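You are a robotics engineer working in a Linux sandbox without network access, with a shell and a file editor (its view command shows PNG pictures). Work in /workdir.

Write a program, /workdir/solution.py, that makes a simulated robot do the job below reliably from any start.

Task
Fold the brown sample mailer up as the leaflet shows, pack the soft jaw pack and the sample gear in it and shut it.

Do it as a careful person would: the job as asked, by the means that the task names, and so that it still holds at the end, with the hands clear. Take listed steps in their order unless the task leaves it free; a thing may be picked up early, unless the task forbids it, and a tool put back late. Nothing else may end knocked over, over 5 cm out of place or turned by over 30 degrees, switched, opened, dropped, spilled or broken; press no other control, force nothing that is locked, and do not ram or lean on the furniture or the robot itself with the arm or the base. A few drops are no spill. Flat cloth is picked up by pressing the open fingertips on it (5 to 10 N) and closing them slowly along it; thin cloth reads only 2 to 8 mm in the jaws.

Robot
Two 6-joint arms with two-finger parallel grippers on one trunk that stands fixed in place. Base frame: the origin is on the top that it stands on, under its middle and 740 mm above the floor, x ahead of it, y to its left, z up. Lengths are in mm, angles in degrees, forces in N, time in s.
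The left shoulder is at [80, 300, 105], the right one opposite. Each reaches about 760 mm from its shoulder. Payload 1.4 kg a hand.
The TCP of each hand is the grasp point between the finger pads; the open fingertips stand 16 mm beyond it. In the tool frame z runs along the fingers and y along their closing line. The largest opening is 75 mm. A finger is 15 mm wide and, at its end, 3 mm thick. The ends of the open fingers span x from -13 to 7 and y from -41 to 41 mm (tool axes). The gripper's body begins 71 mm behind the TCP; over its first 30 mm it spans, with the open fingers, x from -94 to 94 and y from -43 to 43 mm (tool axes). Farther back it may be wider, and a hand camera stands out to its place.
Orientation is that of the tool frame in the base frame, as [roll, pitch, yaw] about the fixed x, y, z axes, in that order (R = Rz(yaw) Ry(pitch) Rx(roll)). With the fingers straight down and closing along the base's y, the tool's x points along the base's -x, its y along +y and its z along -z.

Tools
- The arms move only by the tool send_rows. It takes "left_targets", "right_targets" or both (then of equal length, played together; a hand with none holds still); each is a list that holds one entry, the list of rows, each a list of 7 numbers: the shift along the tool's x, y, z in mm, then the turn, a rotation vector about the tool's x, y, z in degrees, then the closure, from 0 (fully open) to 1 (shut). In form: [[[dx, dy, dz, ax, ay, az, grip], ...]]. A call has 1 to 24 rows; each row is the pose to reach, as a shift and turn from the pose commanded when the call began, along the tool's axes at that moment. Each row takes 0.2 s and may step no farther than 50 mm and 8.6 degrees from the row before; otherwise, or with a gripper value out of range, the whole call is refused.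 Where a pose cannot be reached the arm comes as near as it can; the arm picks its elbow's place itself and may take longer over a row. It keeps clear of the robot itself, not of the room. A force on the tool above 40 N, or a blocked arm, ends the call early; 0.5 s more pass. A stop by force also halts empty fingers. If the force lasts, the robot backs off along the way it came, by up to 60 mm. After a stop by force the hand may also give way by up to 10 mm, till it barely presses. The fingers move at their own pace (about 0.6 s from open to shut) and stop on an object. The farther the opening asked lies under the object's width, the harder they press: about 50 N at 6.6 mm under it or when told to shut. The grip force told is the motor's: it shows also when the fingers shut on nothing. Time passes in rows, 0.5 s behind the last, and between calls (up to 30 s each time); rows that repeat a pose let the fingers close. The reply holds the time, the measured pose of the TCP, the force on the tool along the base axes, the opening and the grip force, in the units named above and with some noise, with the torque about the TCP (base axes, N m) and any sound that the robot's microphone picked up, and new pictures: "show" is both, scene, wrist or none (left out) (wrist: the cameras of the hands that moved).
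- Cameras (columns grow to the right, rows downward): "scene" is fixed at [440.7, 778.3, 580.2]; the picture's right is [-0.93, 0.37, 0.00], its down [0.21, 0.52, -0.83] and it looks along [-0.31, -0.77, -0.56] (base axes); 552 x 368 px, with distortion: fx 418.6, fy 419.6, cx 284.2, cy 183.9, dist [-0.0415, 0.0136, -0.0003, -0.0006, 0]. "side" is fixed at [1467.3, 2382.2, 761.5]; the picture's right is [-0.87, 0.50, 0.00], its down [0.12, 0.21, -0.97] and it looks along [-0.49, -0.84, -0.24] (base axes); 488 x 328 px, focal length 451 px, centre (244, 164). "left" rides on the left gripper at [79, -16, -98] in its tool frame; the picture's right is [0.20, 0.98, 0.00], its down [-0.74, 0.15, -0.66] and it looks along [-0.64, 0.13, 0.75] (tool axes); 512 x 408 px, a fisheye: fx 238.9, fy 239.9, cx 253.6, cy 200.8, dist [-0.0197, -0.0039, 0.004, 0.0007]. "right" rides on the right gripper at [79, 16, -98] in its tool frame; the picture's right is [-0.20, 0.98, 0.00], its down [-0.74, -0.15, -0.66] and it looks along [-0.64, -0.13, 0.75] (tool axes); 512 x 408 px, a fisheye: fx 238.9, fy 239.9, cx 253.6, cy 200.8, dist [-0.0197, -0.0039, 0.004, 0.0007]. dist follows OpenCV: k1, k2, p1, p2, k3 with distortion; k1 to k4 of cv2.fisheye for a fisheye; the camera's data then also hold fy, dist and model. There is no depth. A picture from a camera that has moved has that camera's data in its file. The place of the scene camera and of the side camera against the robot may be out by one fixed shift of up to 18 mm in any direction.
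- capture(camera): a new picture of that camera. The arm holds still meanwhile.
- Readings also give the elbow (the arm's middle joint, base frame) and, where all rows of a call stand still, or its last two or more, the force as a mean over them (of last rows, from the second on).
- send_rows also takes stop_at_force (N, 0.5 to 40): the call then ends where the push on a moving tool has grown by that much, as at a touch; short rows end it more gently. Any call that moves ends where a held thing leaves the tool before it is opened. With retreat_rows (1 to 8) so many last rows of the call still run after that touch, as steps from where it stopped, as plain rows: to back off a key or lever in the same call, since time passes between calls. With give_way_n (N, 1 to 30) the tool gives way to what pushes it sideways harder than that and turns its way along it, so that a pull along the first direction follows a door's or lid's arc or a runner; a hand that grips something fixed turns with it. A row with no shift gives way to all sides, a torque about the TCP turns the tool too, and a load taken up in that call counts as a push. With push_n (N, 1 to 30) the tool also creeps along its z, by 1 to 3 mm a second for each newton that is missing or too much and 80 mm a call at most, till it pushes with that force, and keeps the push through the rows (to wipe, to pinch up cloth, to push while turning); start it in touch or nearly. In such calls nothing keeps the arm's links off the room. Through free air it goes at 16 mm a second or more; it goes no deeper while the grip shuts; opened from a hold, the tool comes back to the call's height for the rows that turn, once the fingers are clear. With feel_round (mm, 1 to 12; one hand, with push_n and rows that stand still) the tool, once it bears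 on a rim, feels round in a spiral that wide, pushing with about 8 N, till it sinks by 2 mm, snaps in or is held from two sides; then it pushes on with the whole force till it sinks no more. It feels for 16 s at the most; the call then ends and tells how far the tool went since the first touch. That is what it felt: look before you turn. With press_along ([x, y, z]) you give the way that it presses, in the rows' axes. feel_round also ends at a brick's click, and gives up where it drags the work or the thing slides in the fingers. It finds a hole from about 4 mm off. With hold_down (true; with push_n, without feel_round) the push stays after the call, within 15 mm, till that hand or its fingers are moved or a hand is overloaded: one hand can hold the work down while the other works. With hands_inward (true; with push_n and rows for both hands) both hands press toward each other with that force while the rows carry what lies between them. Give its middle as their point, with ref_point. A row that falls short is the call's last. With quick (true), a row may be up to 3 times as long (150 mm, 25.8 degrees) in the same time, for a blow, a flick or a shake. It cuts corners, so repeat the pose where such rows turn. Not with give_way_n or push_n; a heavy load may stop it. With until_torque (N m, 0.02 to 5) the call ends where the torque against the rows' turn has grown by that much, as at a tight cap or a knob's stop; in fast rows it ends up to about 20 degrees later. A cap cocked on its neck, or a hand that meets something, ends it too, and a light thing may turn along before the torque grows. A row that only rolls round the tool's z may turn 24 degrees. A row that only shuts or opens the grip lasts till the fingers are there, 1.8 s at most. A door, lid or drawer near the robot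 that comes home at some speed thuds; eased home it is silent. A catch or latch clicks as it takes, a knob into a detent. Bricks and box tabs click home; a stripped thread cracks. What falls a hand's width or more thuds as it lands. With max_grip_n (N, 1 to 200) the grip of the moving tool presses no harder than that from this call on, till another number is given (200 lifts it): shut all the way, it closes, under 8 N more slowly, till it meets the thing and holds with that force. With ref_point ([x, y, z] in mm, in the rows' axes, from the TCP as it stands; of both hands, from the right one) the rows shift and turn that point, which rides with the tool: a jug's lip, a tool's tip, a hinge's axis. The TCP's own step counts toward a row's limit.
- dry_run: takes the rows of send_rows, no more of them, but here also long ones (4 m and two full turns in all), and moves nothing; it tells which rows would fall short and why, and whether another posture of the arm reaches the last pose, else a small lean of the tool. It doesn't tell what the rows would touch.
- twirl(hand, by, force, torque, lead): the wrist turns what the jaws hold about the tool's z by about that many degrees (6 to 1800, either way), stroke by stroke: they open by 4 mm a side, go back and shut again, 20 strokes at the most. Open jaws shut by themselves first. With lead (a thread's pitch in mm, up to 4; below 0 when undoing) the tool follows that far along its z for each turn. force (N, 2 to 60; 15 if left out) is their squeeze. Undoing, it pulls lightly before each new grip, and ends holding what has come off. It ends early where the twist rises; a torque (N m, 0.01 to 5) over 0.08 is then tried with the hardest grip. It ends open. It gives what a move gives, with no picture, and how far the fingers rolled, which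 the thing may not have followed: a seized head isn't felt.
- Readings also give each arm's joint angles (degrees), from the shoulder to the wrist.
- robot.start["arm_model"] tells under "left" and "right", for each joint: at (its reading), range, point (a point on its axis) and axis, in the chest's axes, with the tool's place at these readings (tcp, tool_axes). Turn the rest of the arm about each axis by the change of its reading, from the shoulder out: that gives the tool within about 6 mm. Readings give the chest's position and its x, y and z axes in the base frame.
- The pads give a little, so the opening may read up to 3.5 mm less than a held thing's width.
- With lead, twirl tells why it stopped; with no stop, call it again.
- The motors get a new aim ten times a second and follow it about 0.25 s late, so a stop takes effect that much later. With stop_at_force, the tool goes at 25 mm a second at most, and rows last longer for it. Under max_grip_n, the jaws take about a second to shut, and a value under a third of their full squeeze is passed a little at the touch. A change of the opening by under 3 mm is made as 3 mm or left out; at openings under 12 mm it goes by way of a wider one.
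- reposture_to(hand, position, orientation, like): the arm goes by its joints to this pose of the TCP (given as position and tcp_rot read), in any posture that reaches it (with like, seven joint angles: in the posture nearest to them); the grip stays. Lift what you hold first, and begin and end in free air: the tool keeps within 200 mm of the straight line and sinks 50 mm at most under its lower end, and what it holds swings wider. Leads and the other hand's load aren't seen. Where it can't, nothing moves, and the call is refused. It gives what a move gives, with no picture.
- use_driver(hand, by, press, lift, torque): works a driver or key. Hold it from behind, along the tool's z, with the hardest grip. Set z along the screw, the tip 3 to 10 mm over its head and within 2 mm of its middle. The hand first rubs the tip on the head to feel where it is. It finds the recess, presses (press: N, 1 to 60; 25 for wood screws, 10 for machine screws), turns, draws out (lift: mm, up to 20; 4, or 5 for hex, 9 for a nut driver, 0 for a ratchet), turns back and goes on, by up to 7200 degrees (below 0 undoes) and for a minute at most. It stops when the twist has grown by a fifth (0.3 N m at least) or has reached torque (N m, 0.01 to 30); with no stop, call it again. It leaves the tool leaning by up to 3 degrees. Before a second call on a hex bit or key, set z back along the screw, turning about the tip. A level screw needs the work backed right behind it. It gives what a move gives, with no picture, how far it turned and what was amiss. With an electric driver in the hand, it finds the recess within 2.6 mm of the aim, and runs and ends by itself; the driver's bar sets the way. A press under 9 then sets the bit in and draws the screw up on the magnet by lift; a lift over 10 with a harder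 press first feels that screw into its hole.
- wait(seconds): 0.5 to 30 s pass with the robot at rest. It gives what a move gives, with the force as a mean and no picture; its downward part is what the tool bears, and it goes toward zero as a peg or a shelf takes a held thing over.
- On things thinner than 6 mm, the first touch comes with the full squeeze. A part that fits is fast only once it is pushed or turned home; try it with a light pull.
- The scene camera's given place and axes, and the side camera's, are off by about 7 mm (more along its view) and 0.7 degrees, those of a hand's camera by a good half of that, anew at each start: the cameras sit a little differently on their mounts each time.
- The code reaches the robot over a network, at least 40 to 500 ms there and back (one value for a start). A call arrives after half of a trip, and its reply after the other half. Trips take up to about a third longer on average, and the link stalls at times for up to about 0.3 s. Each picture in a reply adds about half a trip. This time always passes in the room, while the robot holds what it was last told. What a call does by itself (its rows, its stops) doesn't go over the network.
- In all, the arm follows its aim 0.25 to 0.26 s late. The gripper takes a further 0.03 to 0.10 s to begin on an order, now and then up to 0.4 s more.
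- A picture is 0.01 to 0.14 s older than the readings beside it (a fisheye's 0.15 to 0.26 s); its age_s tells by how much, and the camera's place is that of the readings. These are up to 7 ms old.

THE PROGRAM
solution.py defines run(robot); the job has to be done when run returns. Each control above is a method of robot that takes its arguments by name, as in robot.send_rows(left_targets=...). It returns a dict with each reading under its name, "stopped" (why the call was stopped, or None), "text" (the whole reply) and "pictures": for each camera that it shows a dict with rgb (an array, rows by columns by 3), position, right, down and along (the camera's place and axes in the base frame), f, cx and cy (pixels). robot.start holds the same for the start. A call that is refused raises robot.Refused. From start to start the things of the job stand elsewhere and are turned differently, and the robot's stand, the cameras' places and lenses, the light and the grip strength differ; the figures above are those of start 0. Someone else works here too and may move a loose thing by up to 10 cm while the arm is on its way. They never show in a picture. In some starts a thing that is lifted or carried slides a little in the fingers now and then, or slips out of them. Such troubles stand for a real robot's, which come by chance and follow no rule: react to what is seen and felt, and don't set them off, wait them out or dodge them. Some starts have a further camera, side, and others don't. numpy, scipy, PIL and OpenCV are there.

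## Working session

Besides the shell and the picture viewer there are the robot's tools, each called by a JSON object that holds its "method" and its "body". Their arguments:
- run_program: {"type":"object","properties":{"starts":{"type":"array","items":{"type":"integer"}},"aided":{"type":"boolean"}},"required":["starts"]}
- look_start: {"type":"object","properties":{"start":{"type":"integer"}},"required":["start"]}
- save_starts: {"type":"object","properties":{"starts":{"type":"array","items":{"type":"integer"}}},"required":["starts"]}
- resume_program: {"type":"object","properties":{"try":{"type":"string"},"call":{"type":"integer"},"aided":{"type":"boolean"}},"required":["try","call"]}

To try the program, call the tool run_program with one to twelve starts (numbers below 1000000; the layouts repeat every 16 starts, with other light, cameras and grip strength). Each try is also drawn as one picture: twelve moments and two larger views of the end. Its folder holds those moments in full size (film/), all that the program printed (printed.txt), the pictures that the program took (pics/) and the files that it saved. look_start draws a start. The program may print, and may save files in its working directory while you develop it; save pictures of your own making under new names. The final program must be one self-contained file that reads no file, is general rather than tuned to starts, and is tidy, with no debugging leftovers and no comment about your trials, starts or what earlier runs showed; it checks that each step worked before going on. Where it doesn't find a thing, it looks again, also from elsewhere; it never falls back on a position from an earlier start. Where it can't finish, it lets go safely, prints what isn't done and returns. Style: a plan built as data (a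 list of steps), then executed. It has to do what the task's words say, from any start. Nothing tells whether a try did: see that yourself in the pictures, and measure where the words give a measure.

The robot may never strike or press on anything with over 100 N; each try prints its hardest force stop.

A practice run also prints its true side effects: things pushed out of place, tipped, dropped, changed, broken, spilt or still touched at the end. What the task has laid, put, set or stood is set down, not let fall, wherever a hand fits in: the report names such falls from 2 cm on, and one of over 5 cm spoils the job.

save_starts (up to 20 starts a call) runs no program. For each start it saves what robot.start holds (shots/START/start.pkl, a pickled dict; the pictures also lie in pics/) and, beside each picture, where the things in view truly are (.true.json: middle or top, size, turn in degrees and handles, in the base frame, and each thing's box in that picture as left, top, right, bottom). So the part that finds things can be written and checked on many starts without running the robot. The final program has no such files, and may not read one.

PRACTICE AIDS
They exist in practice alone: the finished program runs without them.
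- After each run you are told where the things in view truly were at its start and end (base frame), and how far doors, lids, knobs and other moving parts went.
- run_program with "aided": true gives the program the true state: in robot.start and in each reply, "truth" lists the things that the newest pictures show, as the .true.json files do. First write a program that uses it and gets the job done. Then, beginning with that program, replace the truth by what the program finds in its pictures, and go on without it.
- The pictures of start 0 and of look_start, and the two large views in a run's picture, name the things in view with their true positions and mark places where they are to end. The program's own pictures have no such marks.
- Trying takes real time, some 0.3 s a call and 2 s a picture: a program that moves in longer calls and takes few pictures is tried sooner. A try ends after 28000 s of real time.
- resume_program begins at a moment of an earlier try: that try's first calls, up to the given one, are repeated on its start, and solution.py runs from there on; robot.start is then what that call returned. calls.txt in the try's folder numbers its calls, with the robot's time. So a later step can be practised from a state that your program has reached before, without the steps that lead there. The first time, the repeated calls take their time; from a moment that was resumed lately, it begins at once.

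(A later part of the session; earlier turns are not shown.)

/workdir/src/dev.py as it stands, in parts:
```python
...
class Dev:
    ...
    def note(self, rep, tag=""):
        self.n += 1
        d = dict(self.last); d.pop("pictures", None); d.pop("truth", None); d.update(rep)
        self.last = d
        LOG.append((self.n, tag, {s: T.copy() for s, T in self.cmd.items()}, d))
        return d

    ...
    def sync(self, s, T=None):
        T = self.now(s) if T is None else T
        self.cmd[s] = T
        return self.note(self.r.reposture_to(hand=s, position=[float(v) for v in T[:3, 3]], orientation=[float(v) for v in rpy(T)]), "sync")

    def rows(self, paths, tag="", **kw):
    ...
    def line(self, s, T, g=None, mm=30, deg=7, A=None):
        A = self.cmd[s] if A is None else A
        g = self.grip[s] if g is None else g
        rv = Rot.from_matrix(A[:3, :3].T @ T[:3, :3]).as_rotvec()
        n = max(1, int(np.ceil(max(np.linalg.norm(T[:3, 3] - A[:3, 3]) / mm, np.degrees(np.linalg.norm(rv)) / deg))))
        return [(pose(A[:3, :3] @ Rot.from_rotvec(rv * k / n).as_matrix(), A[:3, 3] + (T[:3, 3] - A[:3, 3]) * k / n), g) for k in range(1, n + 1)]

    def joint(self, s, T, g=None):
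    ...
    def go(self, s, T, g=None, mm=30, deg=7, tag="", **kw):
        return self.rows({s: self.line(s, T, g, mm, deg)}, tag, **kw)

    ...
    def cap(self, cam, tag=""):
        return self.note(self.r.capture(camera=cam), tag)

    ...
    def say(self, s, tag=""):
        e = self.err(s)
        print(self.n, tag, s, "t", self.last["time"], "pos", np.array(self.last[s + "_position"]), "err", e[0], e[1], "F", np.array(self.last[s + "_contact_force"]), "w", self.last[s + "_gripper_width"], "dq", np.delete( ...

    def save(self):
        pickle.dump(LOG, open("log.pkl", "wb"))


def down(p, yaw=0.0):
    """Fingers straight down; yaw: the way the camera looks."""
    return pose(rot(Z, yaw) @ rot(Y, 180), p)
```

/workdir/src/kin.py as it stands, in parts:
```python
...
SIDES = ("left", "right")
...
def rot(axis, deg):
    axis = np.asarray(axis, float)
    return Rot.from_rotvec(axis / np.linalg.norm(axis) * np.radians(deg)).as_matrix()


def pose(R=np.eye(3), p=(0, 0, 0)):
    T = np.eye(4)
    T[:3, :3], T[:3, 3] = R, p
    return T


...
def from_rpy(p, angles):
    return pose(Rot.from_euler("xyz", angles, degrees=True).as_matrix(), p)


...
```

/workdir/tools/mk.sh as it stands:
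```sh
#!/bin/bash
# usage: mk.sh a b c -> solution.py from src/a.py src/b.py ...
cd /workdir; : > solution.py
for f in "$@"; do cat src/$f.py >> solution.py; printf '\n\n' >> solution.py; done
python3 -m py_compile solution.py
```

View /workdir/pics/m.png

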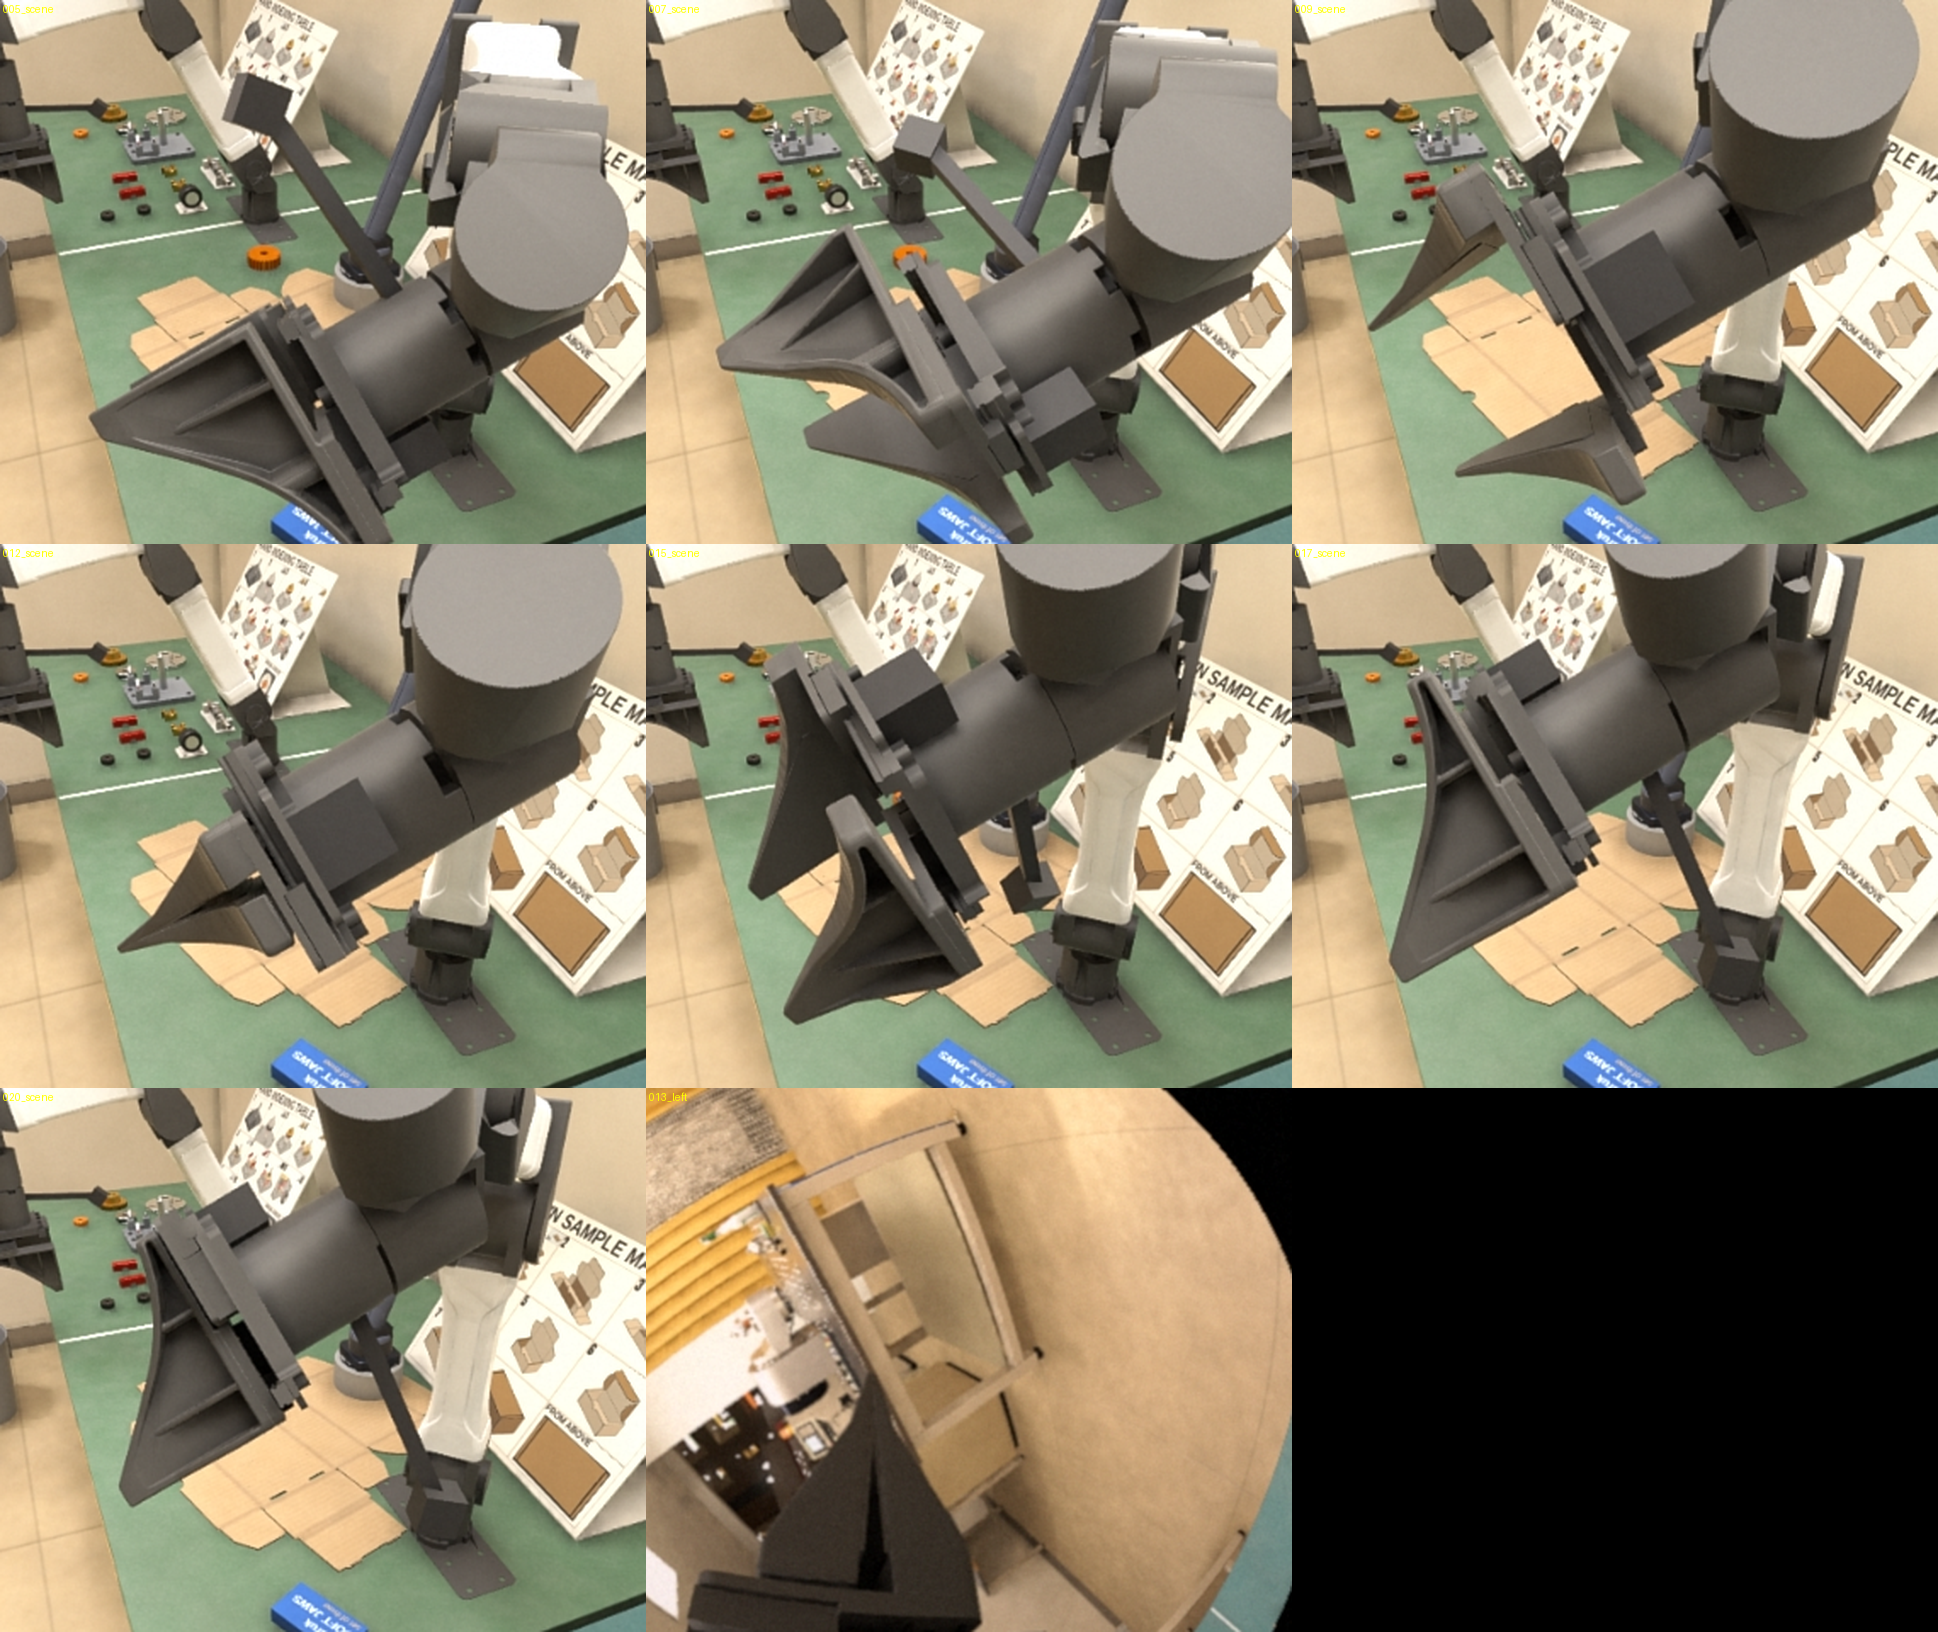

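View /workdir/pics/m2.png

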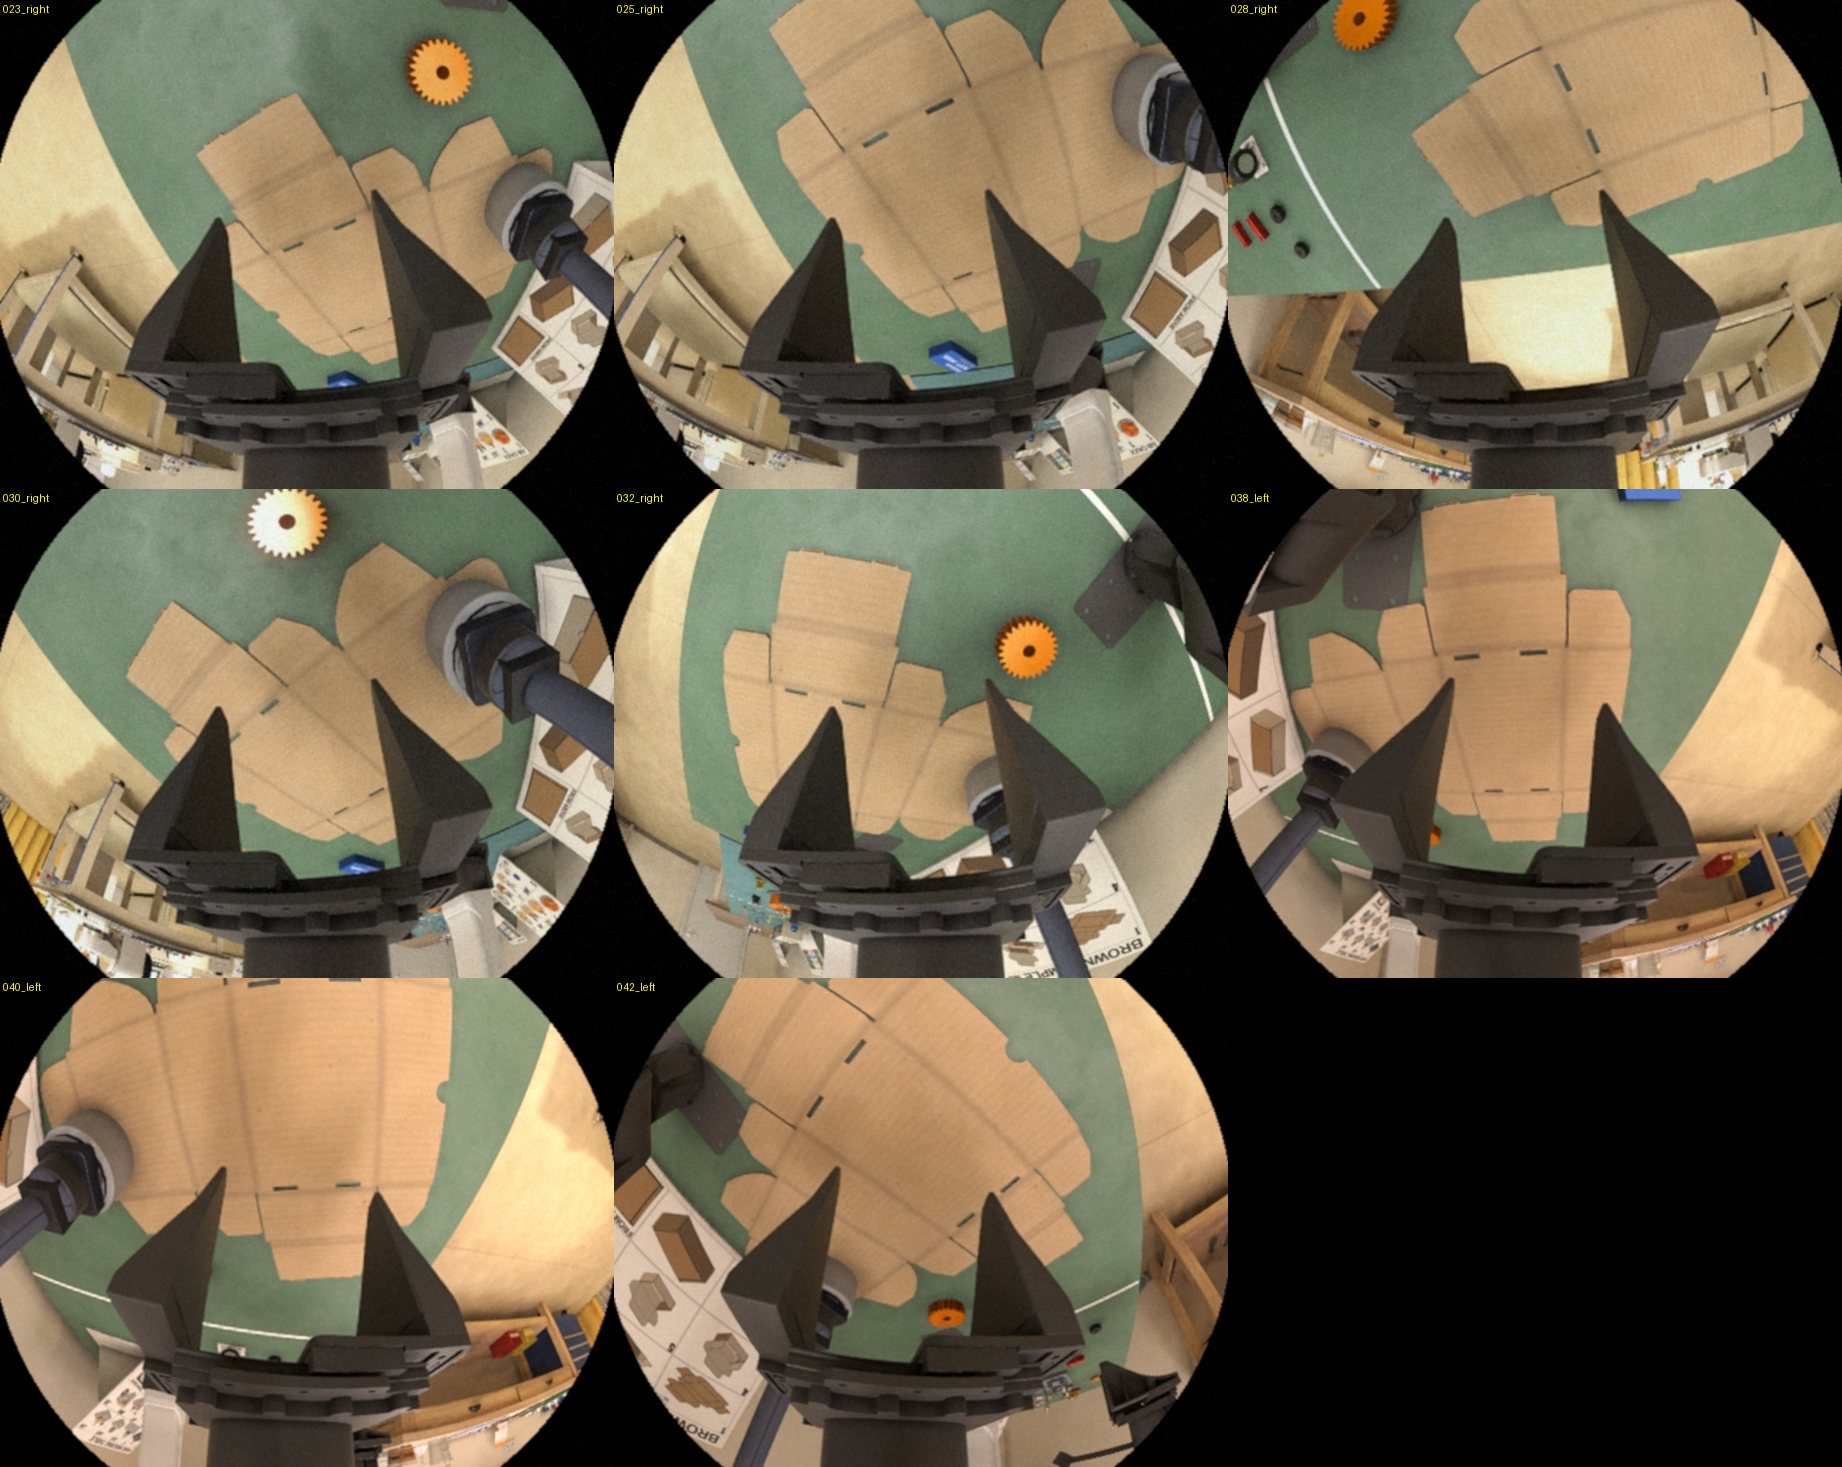

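```bash
cd /workdir; cat > src/cam.py <<'EOF'
import cv2


class Cam:
    """A picture with its lens and its place (T: camera frame in the base frame)."""

    def __init__(self, pic):
        self.rgb = np.asarray(pic["rgb"])
        R = np.c_[pic["right"], pic["down"], pic["along"]]
        u, _, vt = np.linalg.svd(R)
        self.T = pose(u @ vt, pic["position"])
        self.f = np.array([pic["f"], pic.get("fy", pic["f"])], float)
        self.c = np.array([pic["cx"], pic["cy"]], float)
        self.k = np.zeros(5)
        k = np.asarray(pic.get("dist", []), float)
        self.k[:len(k)] = k
        self.fisheye = pic.get("model") == "fisheye"
        self.h, self.w = self.rgb.shape[:2]

    def pixel(self, P):
        """Pixels of points given in the camera's frame."""
        k = self.k
        if self.fisheye:
            r = np.maximum(np.hypot(P[..., 0], P[..., 1]), 1e-9)
            t = np.arctan2(r, P[..., 2])
            t2 = np.minimum(t * t, 2.5)
            xy = P[..., :2] * (t * (1 + t2 * (k[0] + t2 * (k[1] + t2 * (k[2] + t2 * k[3])))) / r)[..., None]
        else:
            z = np.maximum(P[..., 2], 1e-3)
            x, y = P[..., 0] / z, P[..., 1] / z
            r2 = np.minimum(x * x + y * y, 2.0)
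            g = 1 + r2 * (k[0] + r2 * (k[1] + r2 * k[4]))
            xy = np.stack([x * g + 2 * k[2] * x * y + k[3] * (r2 + 2 * x * x), y * g + k[2] * (r2 + 2 * y * y) + 2 * k[3] * x * y], -1)
        return xy * self.f + self.c

    def project(self, P, T=None):
        T = self.T if T is None else T
        return self.pixel((np.asarray(P, float) - T[:3, 3]) @ T[:3, :3])

    def ray(self, uv):
        """Unit rays in the camera's frame."""
        want = (np.asarray(uv, float) - self.c) / self.f
        xy = want.copy()
        for _ in range(8):
            if self.fisheye:
                t = np.maximum(np.linalg.norm(xy, axis=-1, keepdims=True), 1e-9)
                P = np.concatenate([xy * np.sin(t) / t, np.cos(t)], -1)
            else:
                P = np.concatenate([xy, np.ones_like(xy[..., :1])], -1)
            xy = xy + want - (self.pixel(P) - self.c) / self.f
        return P / np.linalg.norm(P, axis=-1, keepdims=True)

    def on_level(self, uv, z, T=None):
        T = self.T if T is None else T
        d = self.ray(uv) @ T[:3, :3].T
        return T[:3, 3] + d * ((z - T[2, 3]) / d[..., 2:])
EOF
cat > tools/common.py <<'EOF'
import sys, pickle, json, glob, os
for f in ('kin','cam'): exec(open(f'/workdir/src/{f}.py').read())
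np.set_printoptions(precision=1,suppress=True,linewidth=200)
def load(run):
    if isinstance(run,int): run=glob.glob(f'/workdir/runs/{run:03d}_*')[0]
    return pickle.load(open(run+'/log.pkl','rb'))
def rectify(cam,F,x0,x1,y0,y1,s,T=None,grid=10):
    xs=np.arange(x0,x1,1/s);ys=np.arange(y0,y1,1/s)
    gx,gy=np.meshgrid(xs,ys)
    P=np.stack([gx,gy,0*gx],-1)@F[:3,:3].T+F[:3,3]
    uv=cam.project(P,T).astype(np.float32)
    im=cv2.remap(cam.rgb,uv[...,0],uv[...,1],cv2.INTER_CUBIC)[...,::-1].copy()
    if grid:
        ov=im.copy()
        for x in range(int(np.ceil(x0/grid))*grid,int(x1),grid):
            cv2.line(ov,(int((x-x0)*s),0),(int((x-x0)*s),im.shape[0]),(255,255,0) if x%(5*grid) else (0,0,255),1)
            if x%(2*grid)==0: cv2.putText(im,str(x),(int((x-x0)*s)+1,12),0,0.4,(255,0,0),1)
        for y in range(int(np.ceil(y0/grid))*grid,int(y1),grid):
            cv2.line(ov,(0,int((y-y0)*s)),(im.shape[1],int((y-y0)*s)),(255,255,0) if y%(5*grid) else (0,0,255),1)
            if y%(2*grid)==0: cv2.putText(im,str(y),(1,int((y-y0)*s)-1),0,0.4,(255,0,0),1)
        im=cv2.addWeighted(im,0.7,ov,0.3,0)
    return im
EOF
cat > /tmp/a.py <<'EOF'
exec(open('/workdir/tools/common.py').read())
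L=load(2)
ims=[]
for n,tag,cmd,d in L:
    if tag in('gshut90','gshut0','g0') and 'scene' in d.get('pictures',{}):
        T=from_rpy(d['left_position'],d['left_tcp_rot']); c=Cam(d['pictures']['scene'])
        c.rgb=(255*(c.rgb/255.)**0.6).astype(np.uint8)
        print(tag,(c.T[:3,3]-T[:3,3])@T[:3,:3])
        F=T@pose(np.c_[X,Z,-Y]) if '90' in tag else T@pose(np.c_[Y,Z,X])
        ims.append(rectify(c,F,-130 if '90' in tag else -80,110 if '90' in tag else 80,-200,40,3.5))
cv2.imwrite('/workdir/pics/m.png',np.hstack(ims))
EOF
python3 /tmp/a.py
```

```text
g0 [-329.8   -0.3  -66.7]
gshut0 [-329.7   -0.7  -69.3]
gshut90 [ -1.5 330.6 -70.3]
```

View /workdir/pics/m.png

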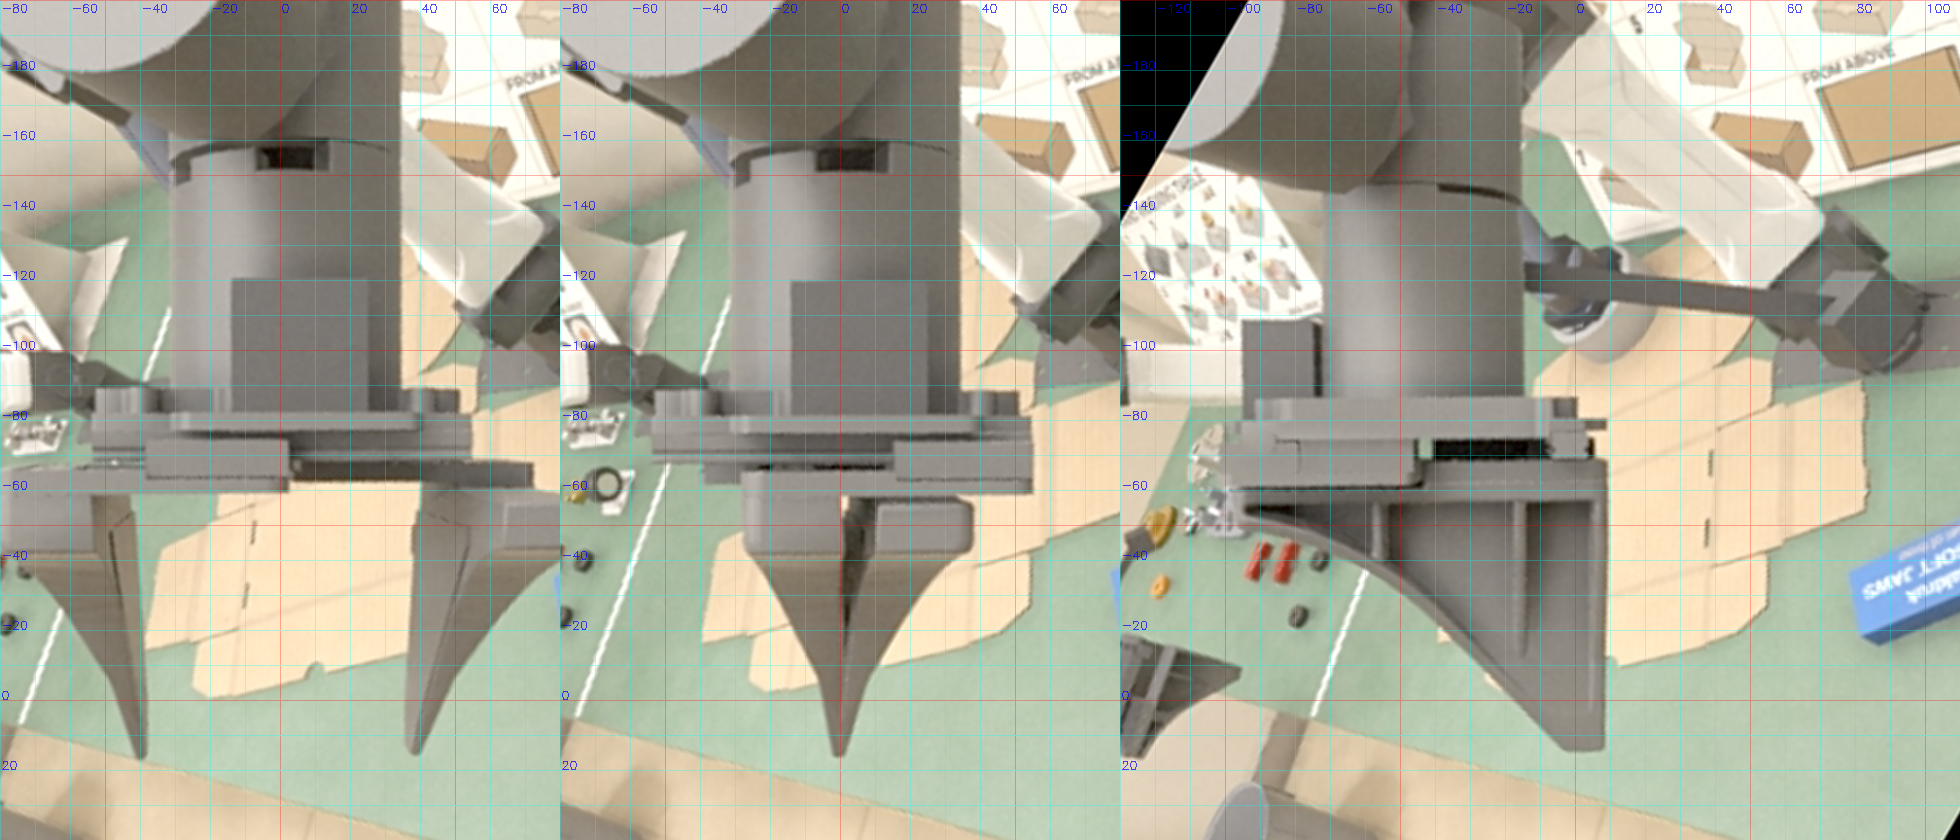

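```bash
cd /workdir; cat > /tmp/a.py <<'EOF'
exec(open('/workdir/tools/common.py').read())
L=load(2)
M=pose(rot(Z,16.2),(209.2,88.2,3))
cs=[Cam(list(d['pictures'].values())[0]) for n,tag,cmd,d in L if tag=='look']
ims=[rectify(cs[i],M,-300,140,-250,250,2,grid=20) for i in (1,5)]
cv2.imwrite('/workdir/pics/m.png',np.hstack(ims))
EOF
python3 /tmp/a.py
```

```text
(no output)
```

View /workdir/pics/m.png

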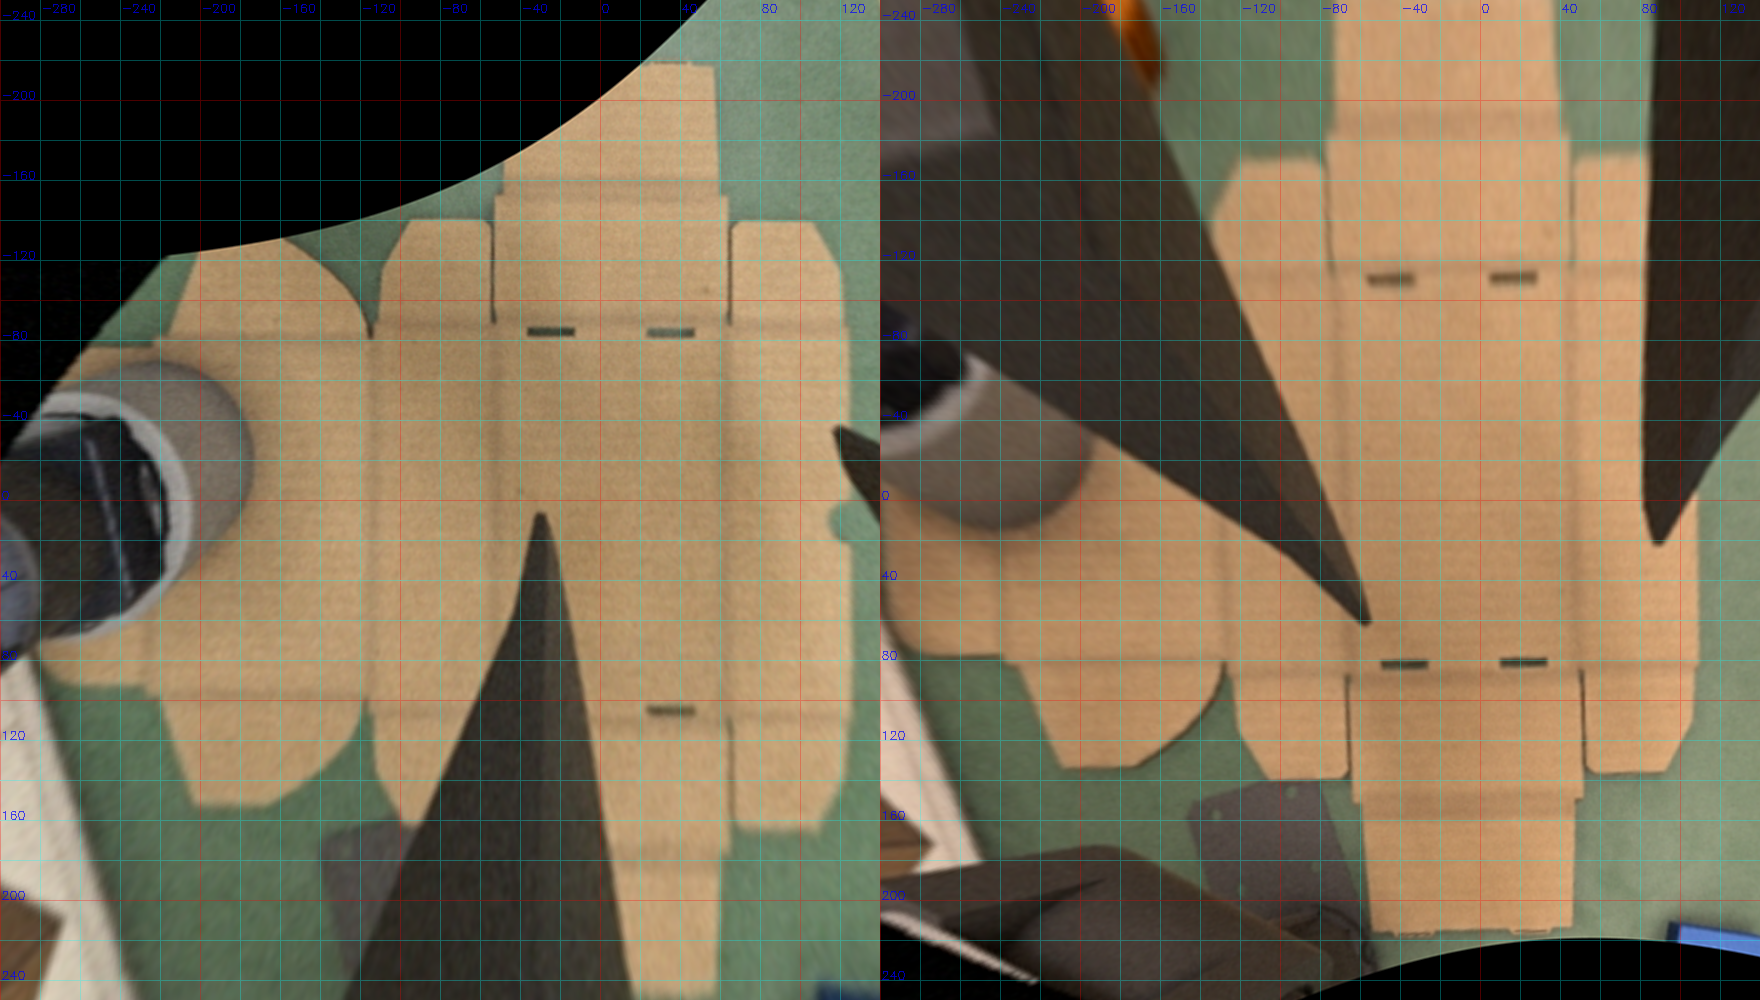

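```bash
cd /workdir; cat >> src/dev.py <<'EOF'


def things(rep):
    t = rep.get("truth") or []
    if isinstance(t, dict): t = t.get("things", t)
    return {x["name"].replace("brown sample mailer", "M").strip(): x for x in t}


def mframe(rep):
    m = things(rep)["M"]
    return pose(rot(Z, m["yaw"] - 90), (*m["centre"][:2], 0))


def angles(rep):
    T = things(rep)
    ab = lambda n: "".join(w[0] for w in n.split()[1:]) + ("g" if "wing" in n else "")
    s = " ".join(f"{ab(n)}={x['now']:.0f}" for n, x in sorted(T.items()) if n.startswith("M ") and "now" in x)
    m = T.get("M")
    return (f"M {m['centre']} {m['yaw']} tilt {m['tilt']} " if m else "") + s


def tip(T, dy=0.0):
    """The TCP pose that puts the fingertip at T."""
    return T @ pose(p=(-1.5, -dy, -16))
EOF
cat > src/e2.py <<'EOF'
def run(robot):
    d = Dev(robot)
    M = mframe(robot.start)
    try:
        for s in SIDES: d.sync(s)
        L = lambda z: M @ tip(down((10, 60, z), -90))
        R = lambda x, z: M @ tip(down((x, -60, z), 90))
        d.rows({"left": d.joint("left", L(60), 1), "right": d.joint("right", R(130, 60), 1)})
        d.rows({"left": d.line("left", L(15), 1), "right": d.line("right", R(130, 15), 1)})
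        for z in (12, 9, 6, 3, 0, -3, -6, -9, -12):
            d.rows({"left": d.line("left", L(z)), "right": d.line("right", R(130, max(z - 3, -5)))})
            d.say("left", z); d.say("right", z)
        print(angles(d.cap("scene")))
        for x in (127, 124, 121, 118, 115):
            d.go("right", R(x, -4)); d.say("right", x)
        d.say("left")
        print(angles(d.cap("right")))
        for a in (5, 10, 20, 30, 45, 60, 75, 90):
            r = 61 - 3
            d.go("right", R(57 + r * np.cos(np.radians(a)) + 3 * a / 90 * 2, -4 + r * np.sin(np.radians(min(a, 50)))), mm=3); d.say("right", a)
            print(angles(d.cap("scene")))
        d.cap("left"); d.cap("right")
        d.go("right", R(130, 45), mm=8)
        print(angles(d.cap("scene")))
        d.note(robot.wait(seconds=10))
        print(angles(d.cap("scene")))
    finally:
        d.save()
EOF
tools/mk.sh kin dev e2
```

```text
(no output)
```

{"method": "run_program", "body": {"starts": [12], "aided": true}}

```text
start 12: the program ran to its end; ended at 46 s after 42 calls; force stops 0; side effects: none; picture: runs/003_start12/film.png
truly, at the start (base frame, mm): brown sample mailer middle [242.0, 49.0, 2.0], turned 63.0 degrees; soft jaw pack middle [238.0, 337.0, 10.0], turned 59.0 degrees; brown sample mailer inside top [239.0, 51.0, 3.0], turned 63.0 degrees; sample gear middle [55.0, -159.0, 9.0], turned -108.0 degrees; brown sample mailer right inner wall middle [330.0, 225.0, 2.0], turned to 0.0 degrees (shut 90.0, open 0.0); brown sample mailer right wall top middle [315.0, 195.0, 2.0], turned to 0.0 degrees (shut 90.0, open 0.0); brown sample mailer right outer wall middle [300.0, 165.0, 2.0], turned to -0.0 degrees (shut 90.0, open 0.0); brown sample mailer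 right front ear middle [372.0, 118.0, 2.0], turned to -0.0 degrees (shut 90.0, open 0.0); thumb nut middle [265.0, -438.0, 7.0], turned 90.0 degrees; brown sample mailer right back ear middle [219.0, 195.0, 2.0], turned to 0.0 degrees (shut 90.0, open 0.0); thumb nut middle [200.0, -438.0, 7.0], turned 90.0 degrees; brown sample mailer left front ear middle [265.0, -96.0, 2.0], turned to -0.0 degrees (shut 90.0, open 0.0); brown sample mailer right lid wing middle [136.0, 224.0, 2.0], turned to 0.0 degrees (shut 90.0, open 0.0); saddle clamp middle [205.0, -518.0, 8.0], turned 97.0 degrees; brown sample mailer front wall middle [320.0, 10.0, 2.0], turned to 0.0 degrees (shut 90.0, open 0.0); brown sample mailer left inner wall middle [155.0, -126.0, 2.0], turned to 0.0 degrees (shut 90.0, open 0.0)
truly, at the end (base frame, mm): brown sample mailer middle [242.0, 49.0, 2.0], turned 63.0 degrees; soft jaw pack middle [238.0, 337.0, 10.0], turned 59.0 degrees; brown sample mailer inside top [239.0, 51.0, 3.0], turned 63.0 degrees; sample gear middle [55.0, -159.0, 9.0], turned -108.0 degrees; brown sample mailer right wall top middle [315.0, 195.0, 2.0], turned to 0.0 degrees (shut 90.0, open 0.0); brown sample mailer right outer wall middle [300.0, 165.0, 2.0], turned to -0.0 degrees (shut 90.0, open 0.0); brown sample mailer right inner wall middle [330.0, 225.0, 2.0], turned to 0.0 degrees (shut 90.0, open 0.0); brown sample mailer right front ear middle [372.0, 118.0, 2.0], turned to -0.0 degrees (shut 90.0, open 0.0); brown sample mailer front wall middle [320.0, 10.0, 2.0], turned to 0.0 degrees (shut 90.0, open 0.0); brown sample mailer left front ear middle [265.0, -96.0, 2.0], turned to -0.0 degrees (shut 90.0, open 0.0); brown sample mailer right back ear middle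 [219.0, 195.0, 2.0], turned to 0.0 degrees (shut 90.0, open 0.0); brown sample mailer left outer wall middle [185.0, -66.0, 2.0], turned to -0.0 degrees (shut 90.0, open 0.0); brown sample mailer back wall middle [164.0, 88.0, 2.0], turned to -0.0 degrees (shut 90.0, open 0.0); brown sample mailer left wall top middle [170.0, -97.0, 2.0], turned to 0.0 degrees (shut 90.0, open 0.0); brown sample mailer right lid wing middle [136.0, 224.0, 2.0], turned to 0.0 degrees (shut 90.0, open 0.0); brown sample mailer left inner wall middle [155.0, -126.0, 2.0], turned to 0.0 degrees (shut 90.0, open 0.0)
truly, parts that move: brown sample mailer right inner wall turns from 90 (shut) to 0 (open) degrees: 0 at the start, 0 to 0 on the way, 0 at the end; brown sample mailer right wall top turns from 90 (shut) to 0 (open) degrees: 0 at the start, 0 to 0 on the way, 0 at the end; brown sample mailer right outer wall turns from 90 (shut) to 0 (open) degrees: -0 at the start, -0 to -0 on the way, -0 at the end; brown sample mailer right front ear turns from 90 (shut) to 0 (open) degrees: -0 at the start, -0 to -0 on the way, -0 at the end; brown sample mailer right back ear turns from 90 (shut) to 0 (open) degrees: 0 at the start, 0 to 0 on the way, 0 at the end; brown sample mailer left front ear turns from 90 (shut) to 0 (open) degrees: -0 at the start, -0 to -0 on the way, -0 at the end; brown sample mailer right lid wing turns from 90 (shut) to 0 (open) degrees: 0 at the start, 0 to 0 on the way, 0 at the end; brown sample mailer front wall turns from 90 (shut) to 0 (open) degrees: 0 at the start, 0 to 0 on the way, 0 at the end
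6 0.7] w 0.0 dq [-0.2 -1.  -3.3  4.8  0.  -0.3]
19  left t 18.1 pos [339.6 165.3  58.9] err [62.1 68.7 54.9] [ 0.2  0.3 46.6] F [0.5 1.9 0.7] w 0.0 dq [-20.1   2.3 -16.3  14.3  -0.1  26.5]
M [242.0, 49.0, 2.0] 63.0 tilt 0 bw=-0 fw=0 lbe=0 lfe=-0 liw=0 low=-0 lwt=0 rbe=0 rfe=-0 riw=0 row=-0 rwt=0
21 5 right t 19.4 pos [317.9 -56.9  37. ] err [-0.1 -1.5 19.9] [-0.4  0.4  0.2] F [ 0.2 -0.8  0.3] w 0.0 dq [-0.1 -0.9 -3.2  4.6  0.  -0.3]
M [242.0, 49.0, 2.0] 63.0 tilt 0 bw=-0 fw=0 lbe=0 lfe=-0 liw=0 low=-0 lwt=0 rbe=0 rfe=-0 riw=0 row=-0 rwt=0
23 10 right t 20.8 pos [317.8 -56.9  41.2] err [ 0.1 -1.7 19.1] [-0.4  0.4  0.2] F [0.  0.4 0.1] w 0.0 dq [-0.1 -0.8 -3.2  4.5  0.  -0.3]
M [242.0, 49.0, 2.0] 63.0 tilt 0 bw=-0 fw=0 lbe=0 lfe=-0 liw=0 low=-0 lwt=0 rbe=0 rfe=-0 riw=0 row=-0 rwt=0
25 20 right t 22.6 pos [316.4 -55.7  51.3] err [ 0.4 -1.3 19.5] [-0.4  0.4  0.2] F [ 0.6 -0.1 -0.8] w 0.0 dq [-0.2 -0.6 -3.6  4.6  0.  -0.4]
M [242.0, 49.0, 2.0] 63.0 tilt 0 bw=-0 fw=0 lbe=0 lfe=-0 liw=0 low=-0 lwt=0 rbe=0 rfe=-0 riw=0 row=-0 rwt=0
27 30 right t 24.3 pos [312.2 -54.1  59.9] err [-0.6 -1.4 18.9] [-0.4  0.4  0.2] F [ 0.8  0.  -0.5] w 0.0 dq [-0.1 -0.5 -3.5  4.6 -0.1 -0.3]
M [242.0, 49.0, 2.0] 63.0 tilt 0 bw=-0 fw=0 lbe=0 lfe=-0 liw=0 low=-0 lwt=0 rbe=0 rfe=-0 riw=0 row=-0 rwt=0
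29 45 right t 26.3 pos [305.5 -49.7  73. ] err [ 0.1 -0.7 20. ] [-0.3  0.4  0.2] F [ 0.2  0.3 -0.8] w 0.0 dq [-0.2 -0.4 -4.   4.8 -0.1 -0.3]
M [242.0, 49.0, 2.0] 63.0 tilt 0 bw=-0 fw=0 lbe=0 lfe=-0 liw=0 low=-0 lwt=0 rbe=0 rfe=-0 riw=0 row=-0 rwt=0
31 60 right t 28.1 pos [297.4 -44.4  76.8] err [ 1.8 -0.4 20.4] [-0.1  0.2  0.1] F [ 1.4  1.4 -0.3] w 0.0 dq [-0.2 -0.2 -4.4  4.8 -0.1 -0.4]
M [242.0, 49.0, 2.0] 63.0 tilt 0 bw=-0 fw=0 lbe=0 lfe=-0 liw=0 low=-0 lwt=0 rbe=0 rfe=-0 riw=0 row=-0 rwt=0
33 75 right t 29.5 pos [297.4 -44.6  76.6] err [13.3 -6.5 20.2] [-0.2  0.3  0.1] F [0.1 1.3 0. ] w 0.0 dq [-2.2  0.5 -5.3  5.1 -0.1 -2.3]
M [242.0, 49.0, 2.0] 63.0 tilt 0 bw=-0 fw=0 lbe=0 lfe=-0 liw=0 low=-0 lwt=0 rbe=0 rfe=-0 riw=0 row=-0 rwt=0
35 90 right t 30.9 pos [297.4 -44.6  76.6] err [ 25.8 -12.9  20.2] [-0.2  0.3  0.1] F [0.3 1.  0.7] w 0.0 dq [-4.2  1.1 -6.2  5.4 -0.1 -4.3]
M [242.0, 49.0, 2.0] 63.0 tilt 0 bw=-0 fw=0 lbe=0 lfe=-0 liw=0 low=-0 lwt=0 rbe=0 rfe=-0 riw=0 row=-0 rwt=0
M [242.0, 49.0, 2.0] 63.0 tilt 0 bw=-0 fw=0 lfe=-0 liw=0 low=-0 lwt=0 rbe=0 rfe=-0 riw=0 rlwg=0 row=-0 rwt=0
M [242.0, 49.0, 2.0] 63.0 tilt 0 bw=-0 fw=0 lfe=-0 liw=0 low=-0 lwt=0 rbe=0 rfe=-0 riw=0 rlwg=0 row=-0 rwt=0
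```

```bash
cd /workdir; head -12 runs/003_start12/printed.txt; python3 - <<'EOF'
exec(open('/workdir/tools/common.py').read())
L=load(3)
for n,tag,cmd,d in L[2:5]: print(n,d['text'][:900] if n==3 else d['text'][:200], cmd['left'][:3,3],cmd['right'][:3,3])
EOF
```

```text
5 12 left t 6.2 pos [339.8 165.   81.8] err [62.3 68.4 53.8] [ 0.2  0.3 46.5] F [1.1 0.3 1.4] w 0.0 dq [-20.    3.7 -17.3  14.1  -0.1  26.5]
5 12 right t 6.2 pos [331.2 -61.2  49.6] err [-0.1  0.9 24.6] [ 0.1 -0.   0.1] F [ 0.4  0.7 -0.3] w 0.0 dq [ 0.1 -1.3 -3.9  4.9  0.   0. ]
6 9 left t 7.1 pos [339.9 166.   79.2] err [62.4 69.4 54.2] [ 0.2  0.3 46.7] F [ 1.2 -0.3  0.5] w 0.0 dq [-20.2   3.5 -17.1  14.   -0.1  26.5]
6 9 right t 7.1 pos [331.  -61.6  46.8] err [-0.3  0.5 24.8] [ 0.1 -0.   0.1] F [0.3 0.1 0.2] w 0.0 dq [ 0.1 -1.3 -3.8  5.   0.   0. ]
7 6 left t 8.0 pos [339.6 165.6  76.1] err [62.1 69.  54.1] [ 0.2  0.3 46.6] F [-0.1  1.1  1.3] w 0.0 dq [-20.1   3.3 -17.   14.1  -0.1  26.5]
7 6 right t 8.0 pos [331.5 -61.7  44. ] err [ 0.2  0.4 25. ] [ 0.2 -0.1  0.1] F [ 0.   0.  -0.6] w 0.0 dq [ 0.  -1.4 -3.7  4.9  0.  -0.1]
8 3 left t 8.9 pos [339.9 165.1  73.3] err [62.4 68.5 54.3] [ 0.2  0.2 46.5] F [ 1.5 -1.2  0.6] w 0.0 dq [-20.    3.2 -16.9  14.1  -0.1  26.5]
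8 3 right t 8.9 pos [331.2 -61.6  40.6] err [-0.1  0.5 24.6] [ 0.1 -0.   0.1] F [ 0.  -0.7  0.5] w 0.0 dq [ 0.  -1.3 -3.6  4.9  0.   0. ]
9 0 left t 9.8 pos [339.7 165.3  70.9] err [62.2 68.7 54.9] [ 0.2  0.3 46.6] F [-0.2 -0.6  1.4] w 0.0 dq [-20.1   2.9 -16.8  14.2  -0.1  26.5]
9 0 right t 9.8 pos [331.5 -61.   37.7] err [ 0.2  1.1 24.7] [ 0.2 -0.1  0.1] F [0.5 0.  0. ] w 0.0 dq [ 0.1 -1.4 -3.7  4.9  0.   0. ]
10 -3 left t 10.6 pos [339.8 165.3  67.3] err [62.3 68.7 54.3] [ 0.2  0.3 46.6] F [ 1.1 -0.7 -0.4] w 0.0 dq [-20.1   2.9 -16.7  14.2  -0.1  26.5]
10 -3 right t 10.6 pos [331.5 -61.7  36. ] err [ 0.2  0.4 25. ] [ 0.1 -0.   0.1] F [-0.3 -0.7 -0.5] w 0.0 dq [ 0.  -1.5 -3.5  4.9  0.  -0.1]
3 time: 4.4
left_position: [339.8, 165.7, 92.6]
left_tcp_rot: [-179.5, -0.5, 109.7]
left_contact_force: [0.6, 0.2, -0.8]
left_torque: [-0.01, -0.02, 0.01]
left_gripper_width: 0.0
left_grasp_force: 41.9
left_joint angles: [30.8, 16.5, 0.0, 93.0, 71.1, 89.9, -39.5]
left_elbow: [141.9, 251.1, 358.2]
left hand out of reach, approached as far as the arm can: row 10 (row 10: the arm would meet the other arm; short by 14.0 mm and 7.0 degrees)
right_position: [331.3, -61.7, 76.7]
right_tcp_rot: [-180.0, 0.0, -117.0]
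right_contact_force: [-0.2, -0.1, -0.3]
right_torque: [-0.01, -0.02, 0.0]
right_gripper_width: 0.0
right_grasp_force: 42.7
right_joint angles: [43.6, 29.6, 0.0, 78.1, 72.2, 90.0, -19.4]
right_elbow: [169.1, -196.0, 335.0]
left joints allow a turn about the tool's z of: [0.0, -170.0]
right joints allow a turn about the tool's z of: [140.0, -100.0]
chest position: [0.1, -0.1, 104.8]
ches [277.5  96.6  76. ] [331.3 -62.1  76. ]
4 time: 5.3
left_position: [339.6, 165.4, 84.2]
left_tcp_rot: [-179.6, -0.3, 109.6]
left_contact_force: [-0.4, -0.9, 0.5]
left_torque: [0.0, 0.0, -0.01]
left_gripper_width: 0.0
left_grasp_force: 42.2
le [277.5  96.6  31. ] [331.3 -62.1  31. ]
5 time: 6.2
left_position: [339.8, 165.0, 81.8]
left_tcp_rot: [-179.7, -0.2, 109.5]
left_contact_force: [1.1, 0.3, 1.4]
left_torque: [-0.02, 0.03, -0.01]
left_gripper_width: 0.0
left_grasp_force: 42.1
l [277.5  96.6  28. ] [331.3 -62.1  25. ]
```

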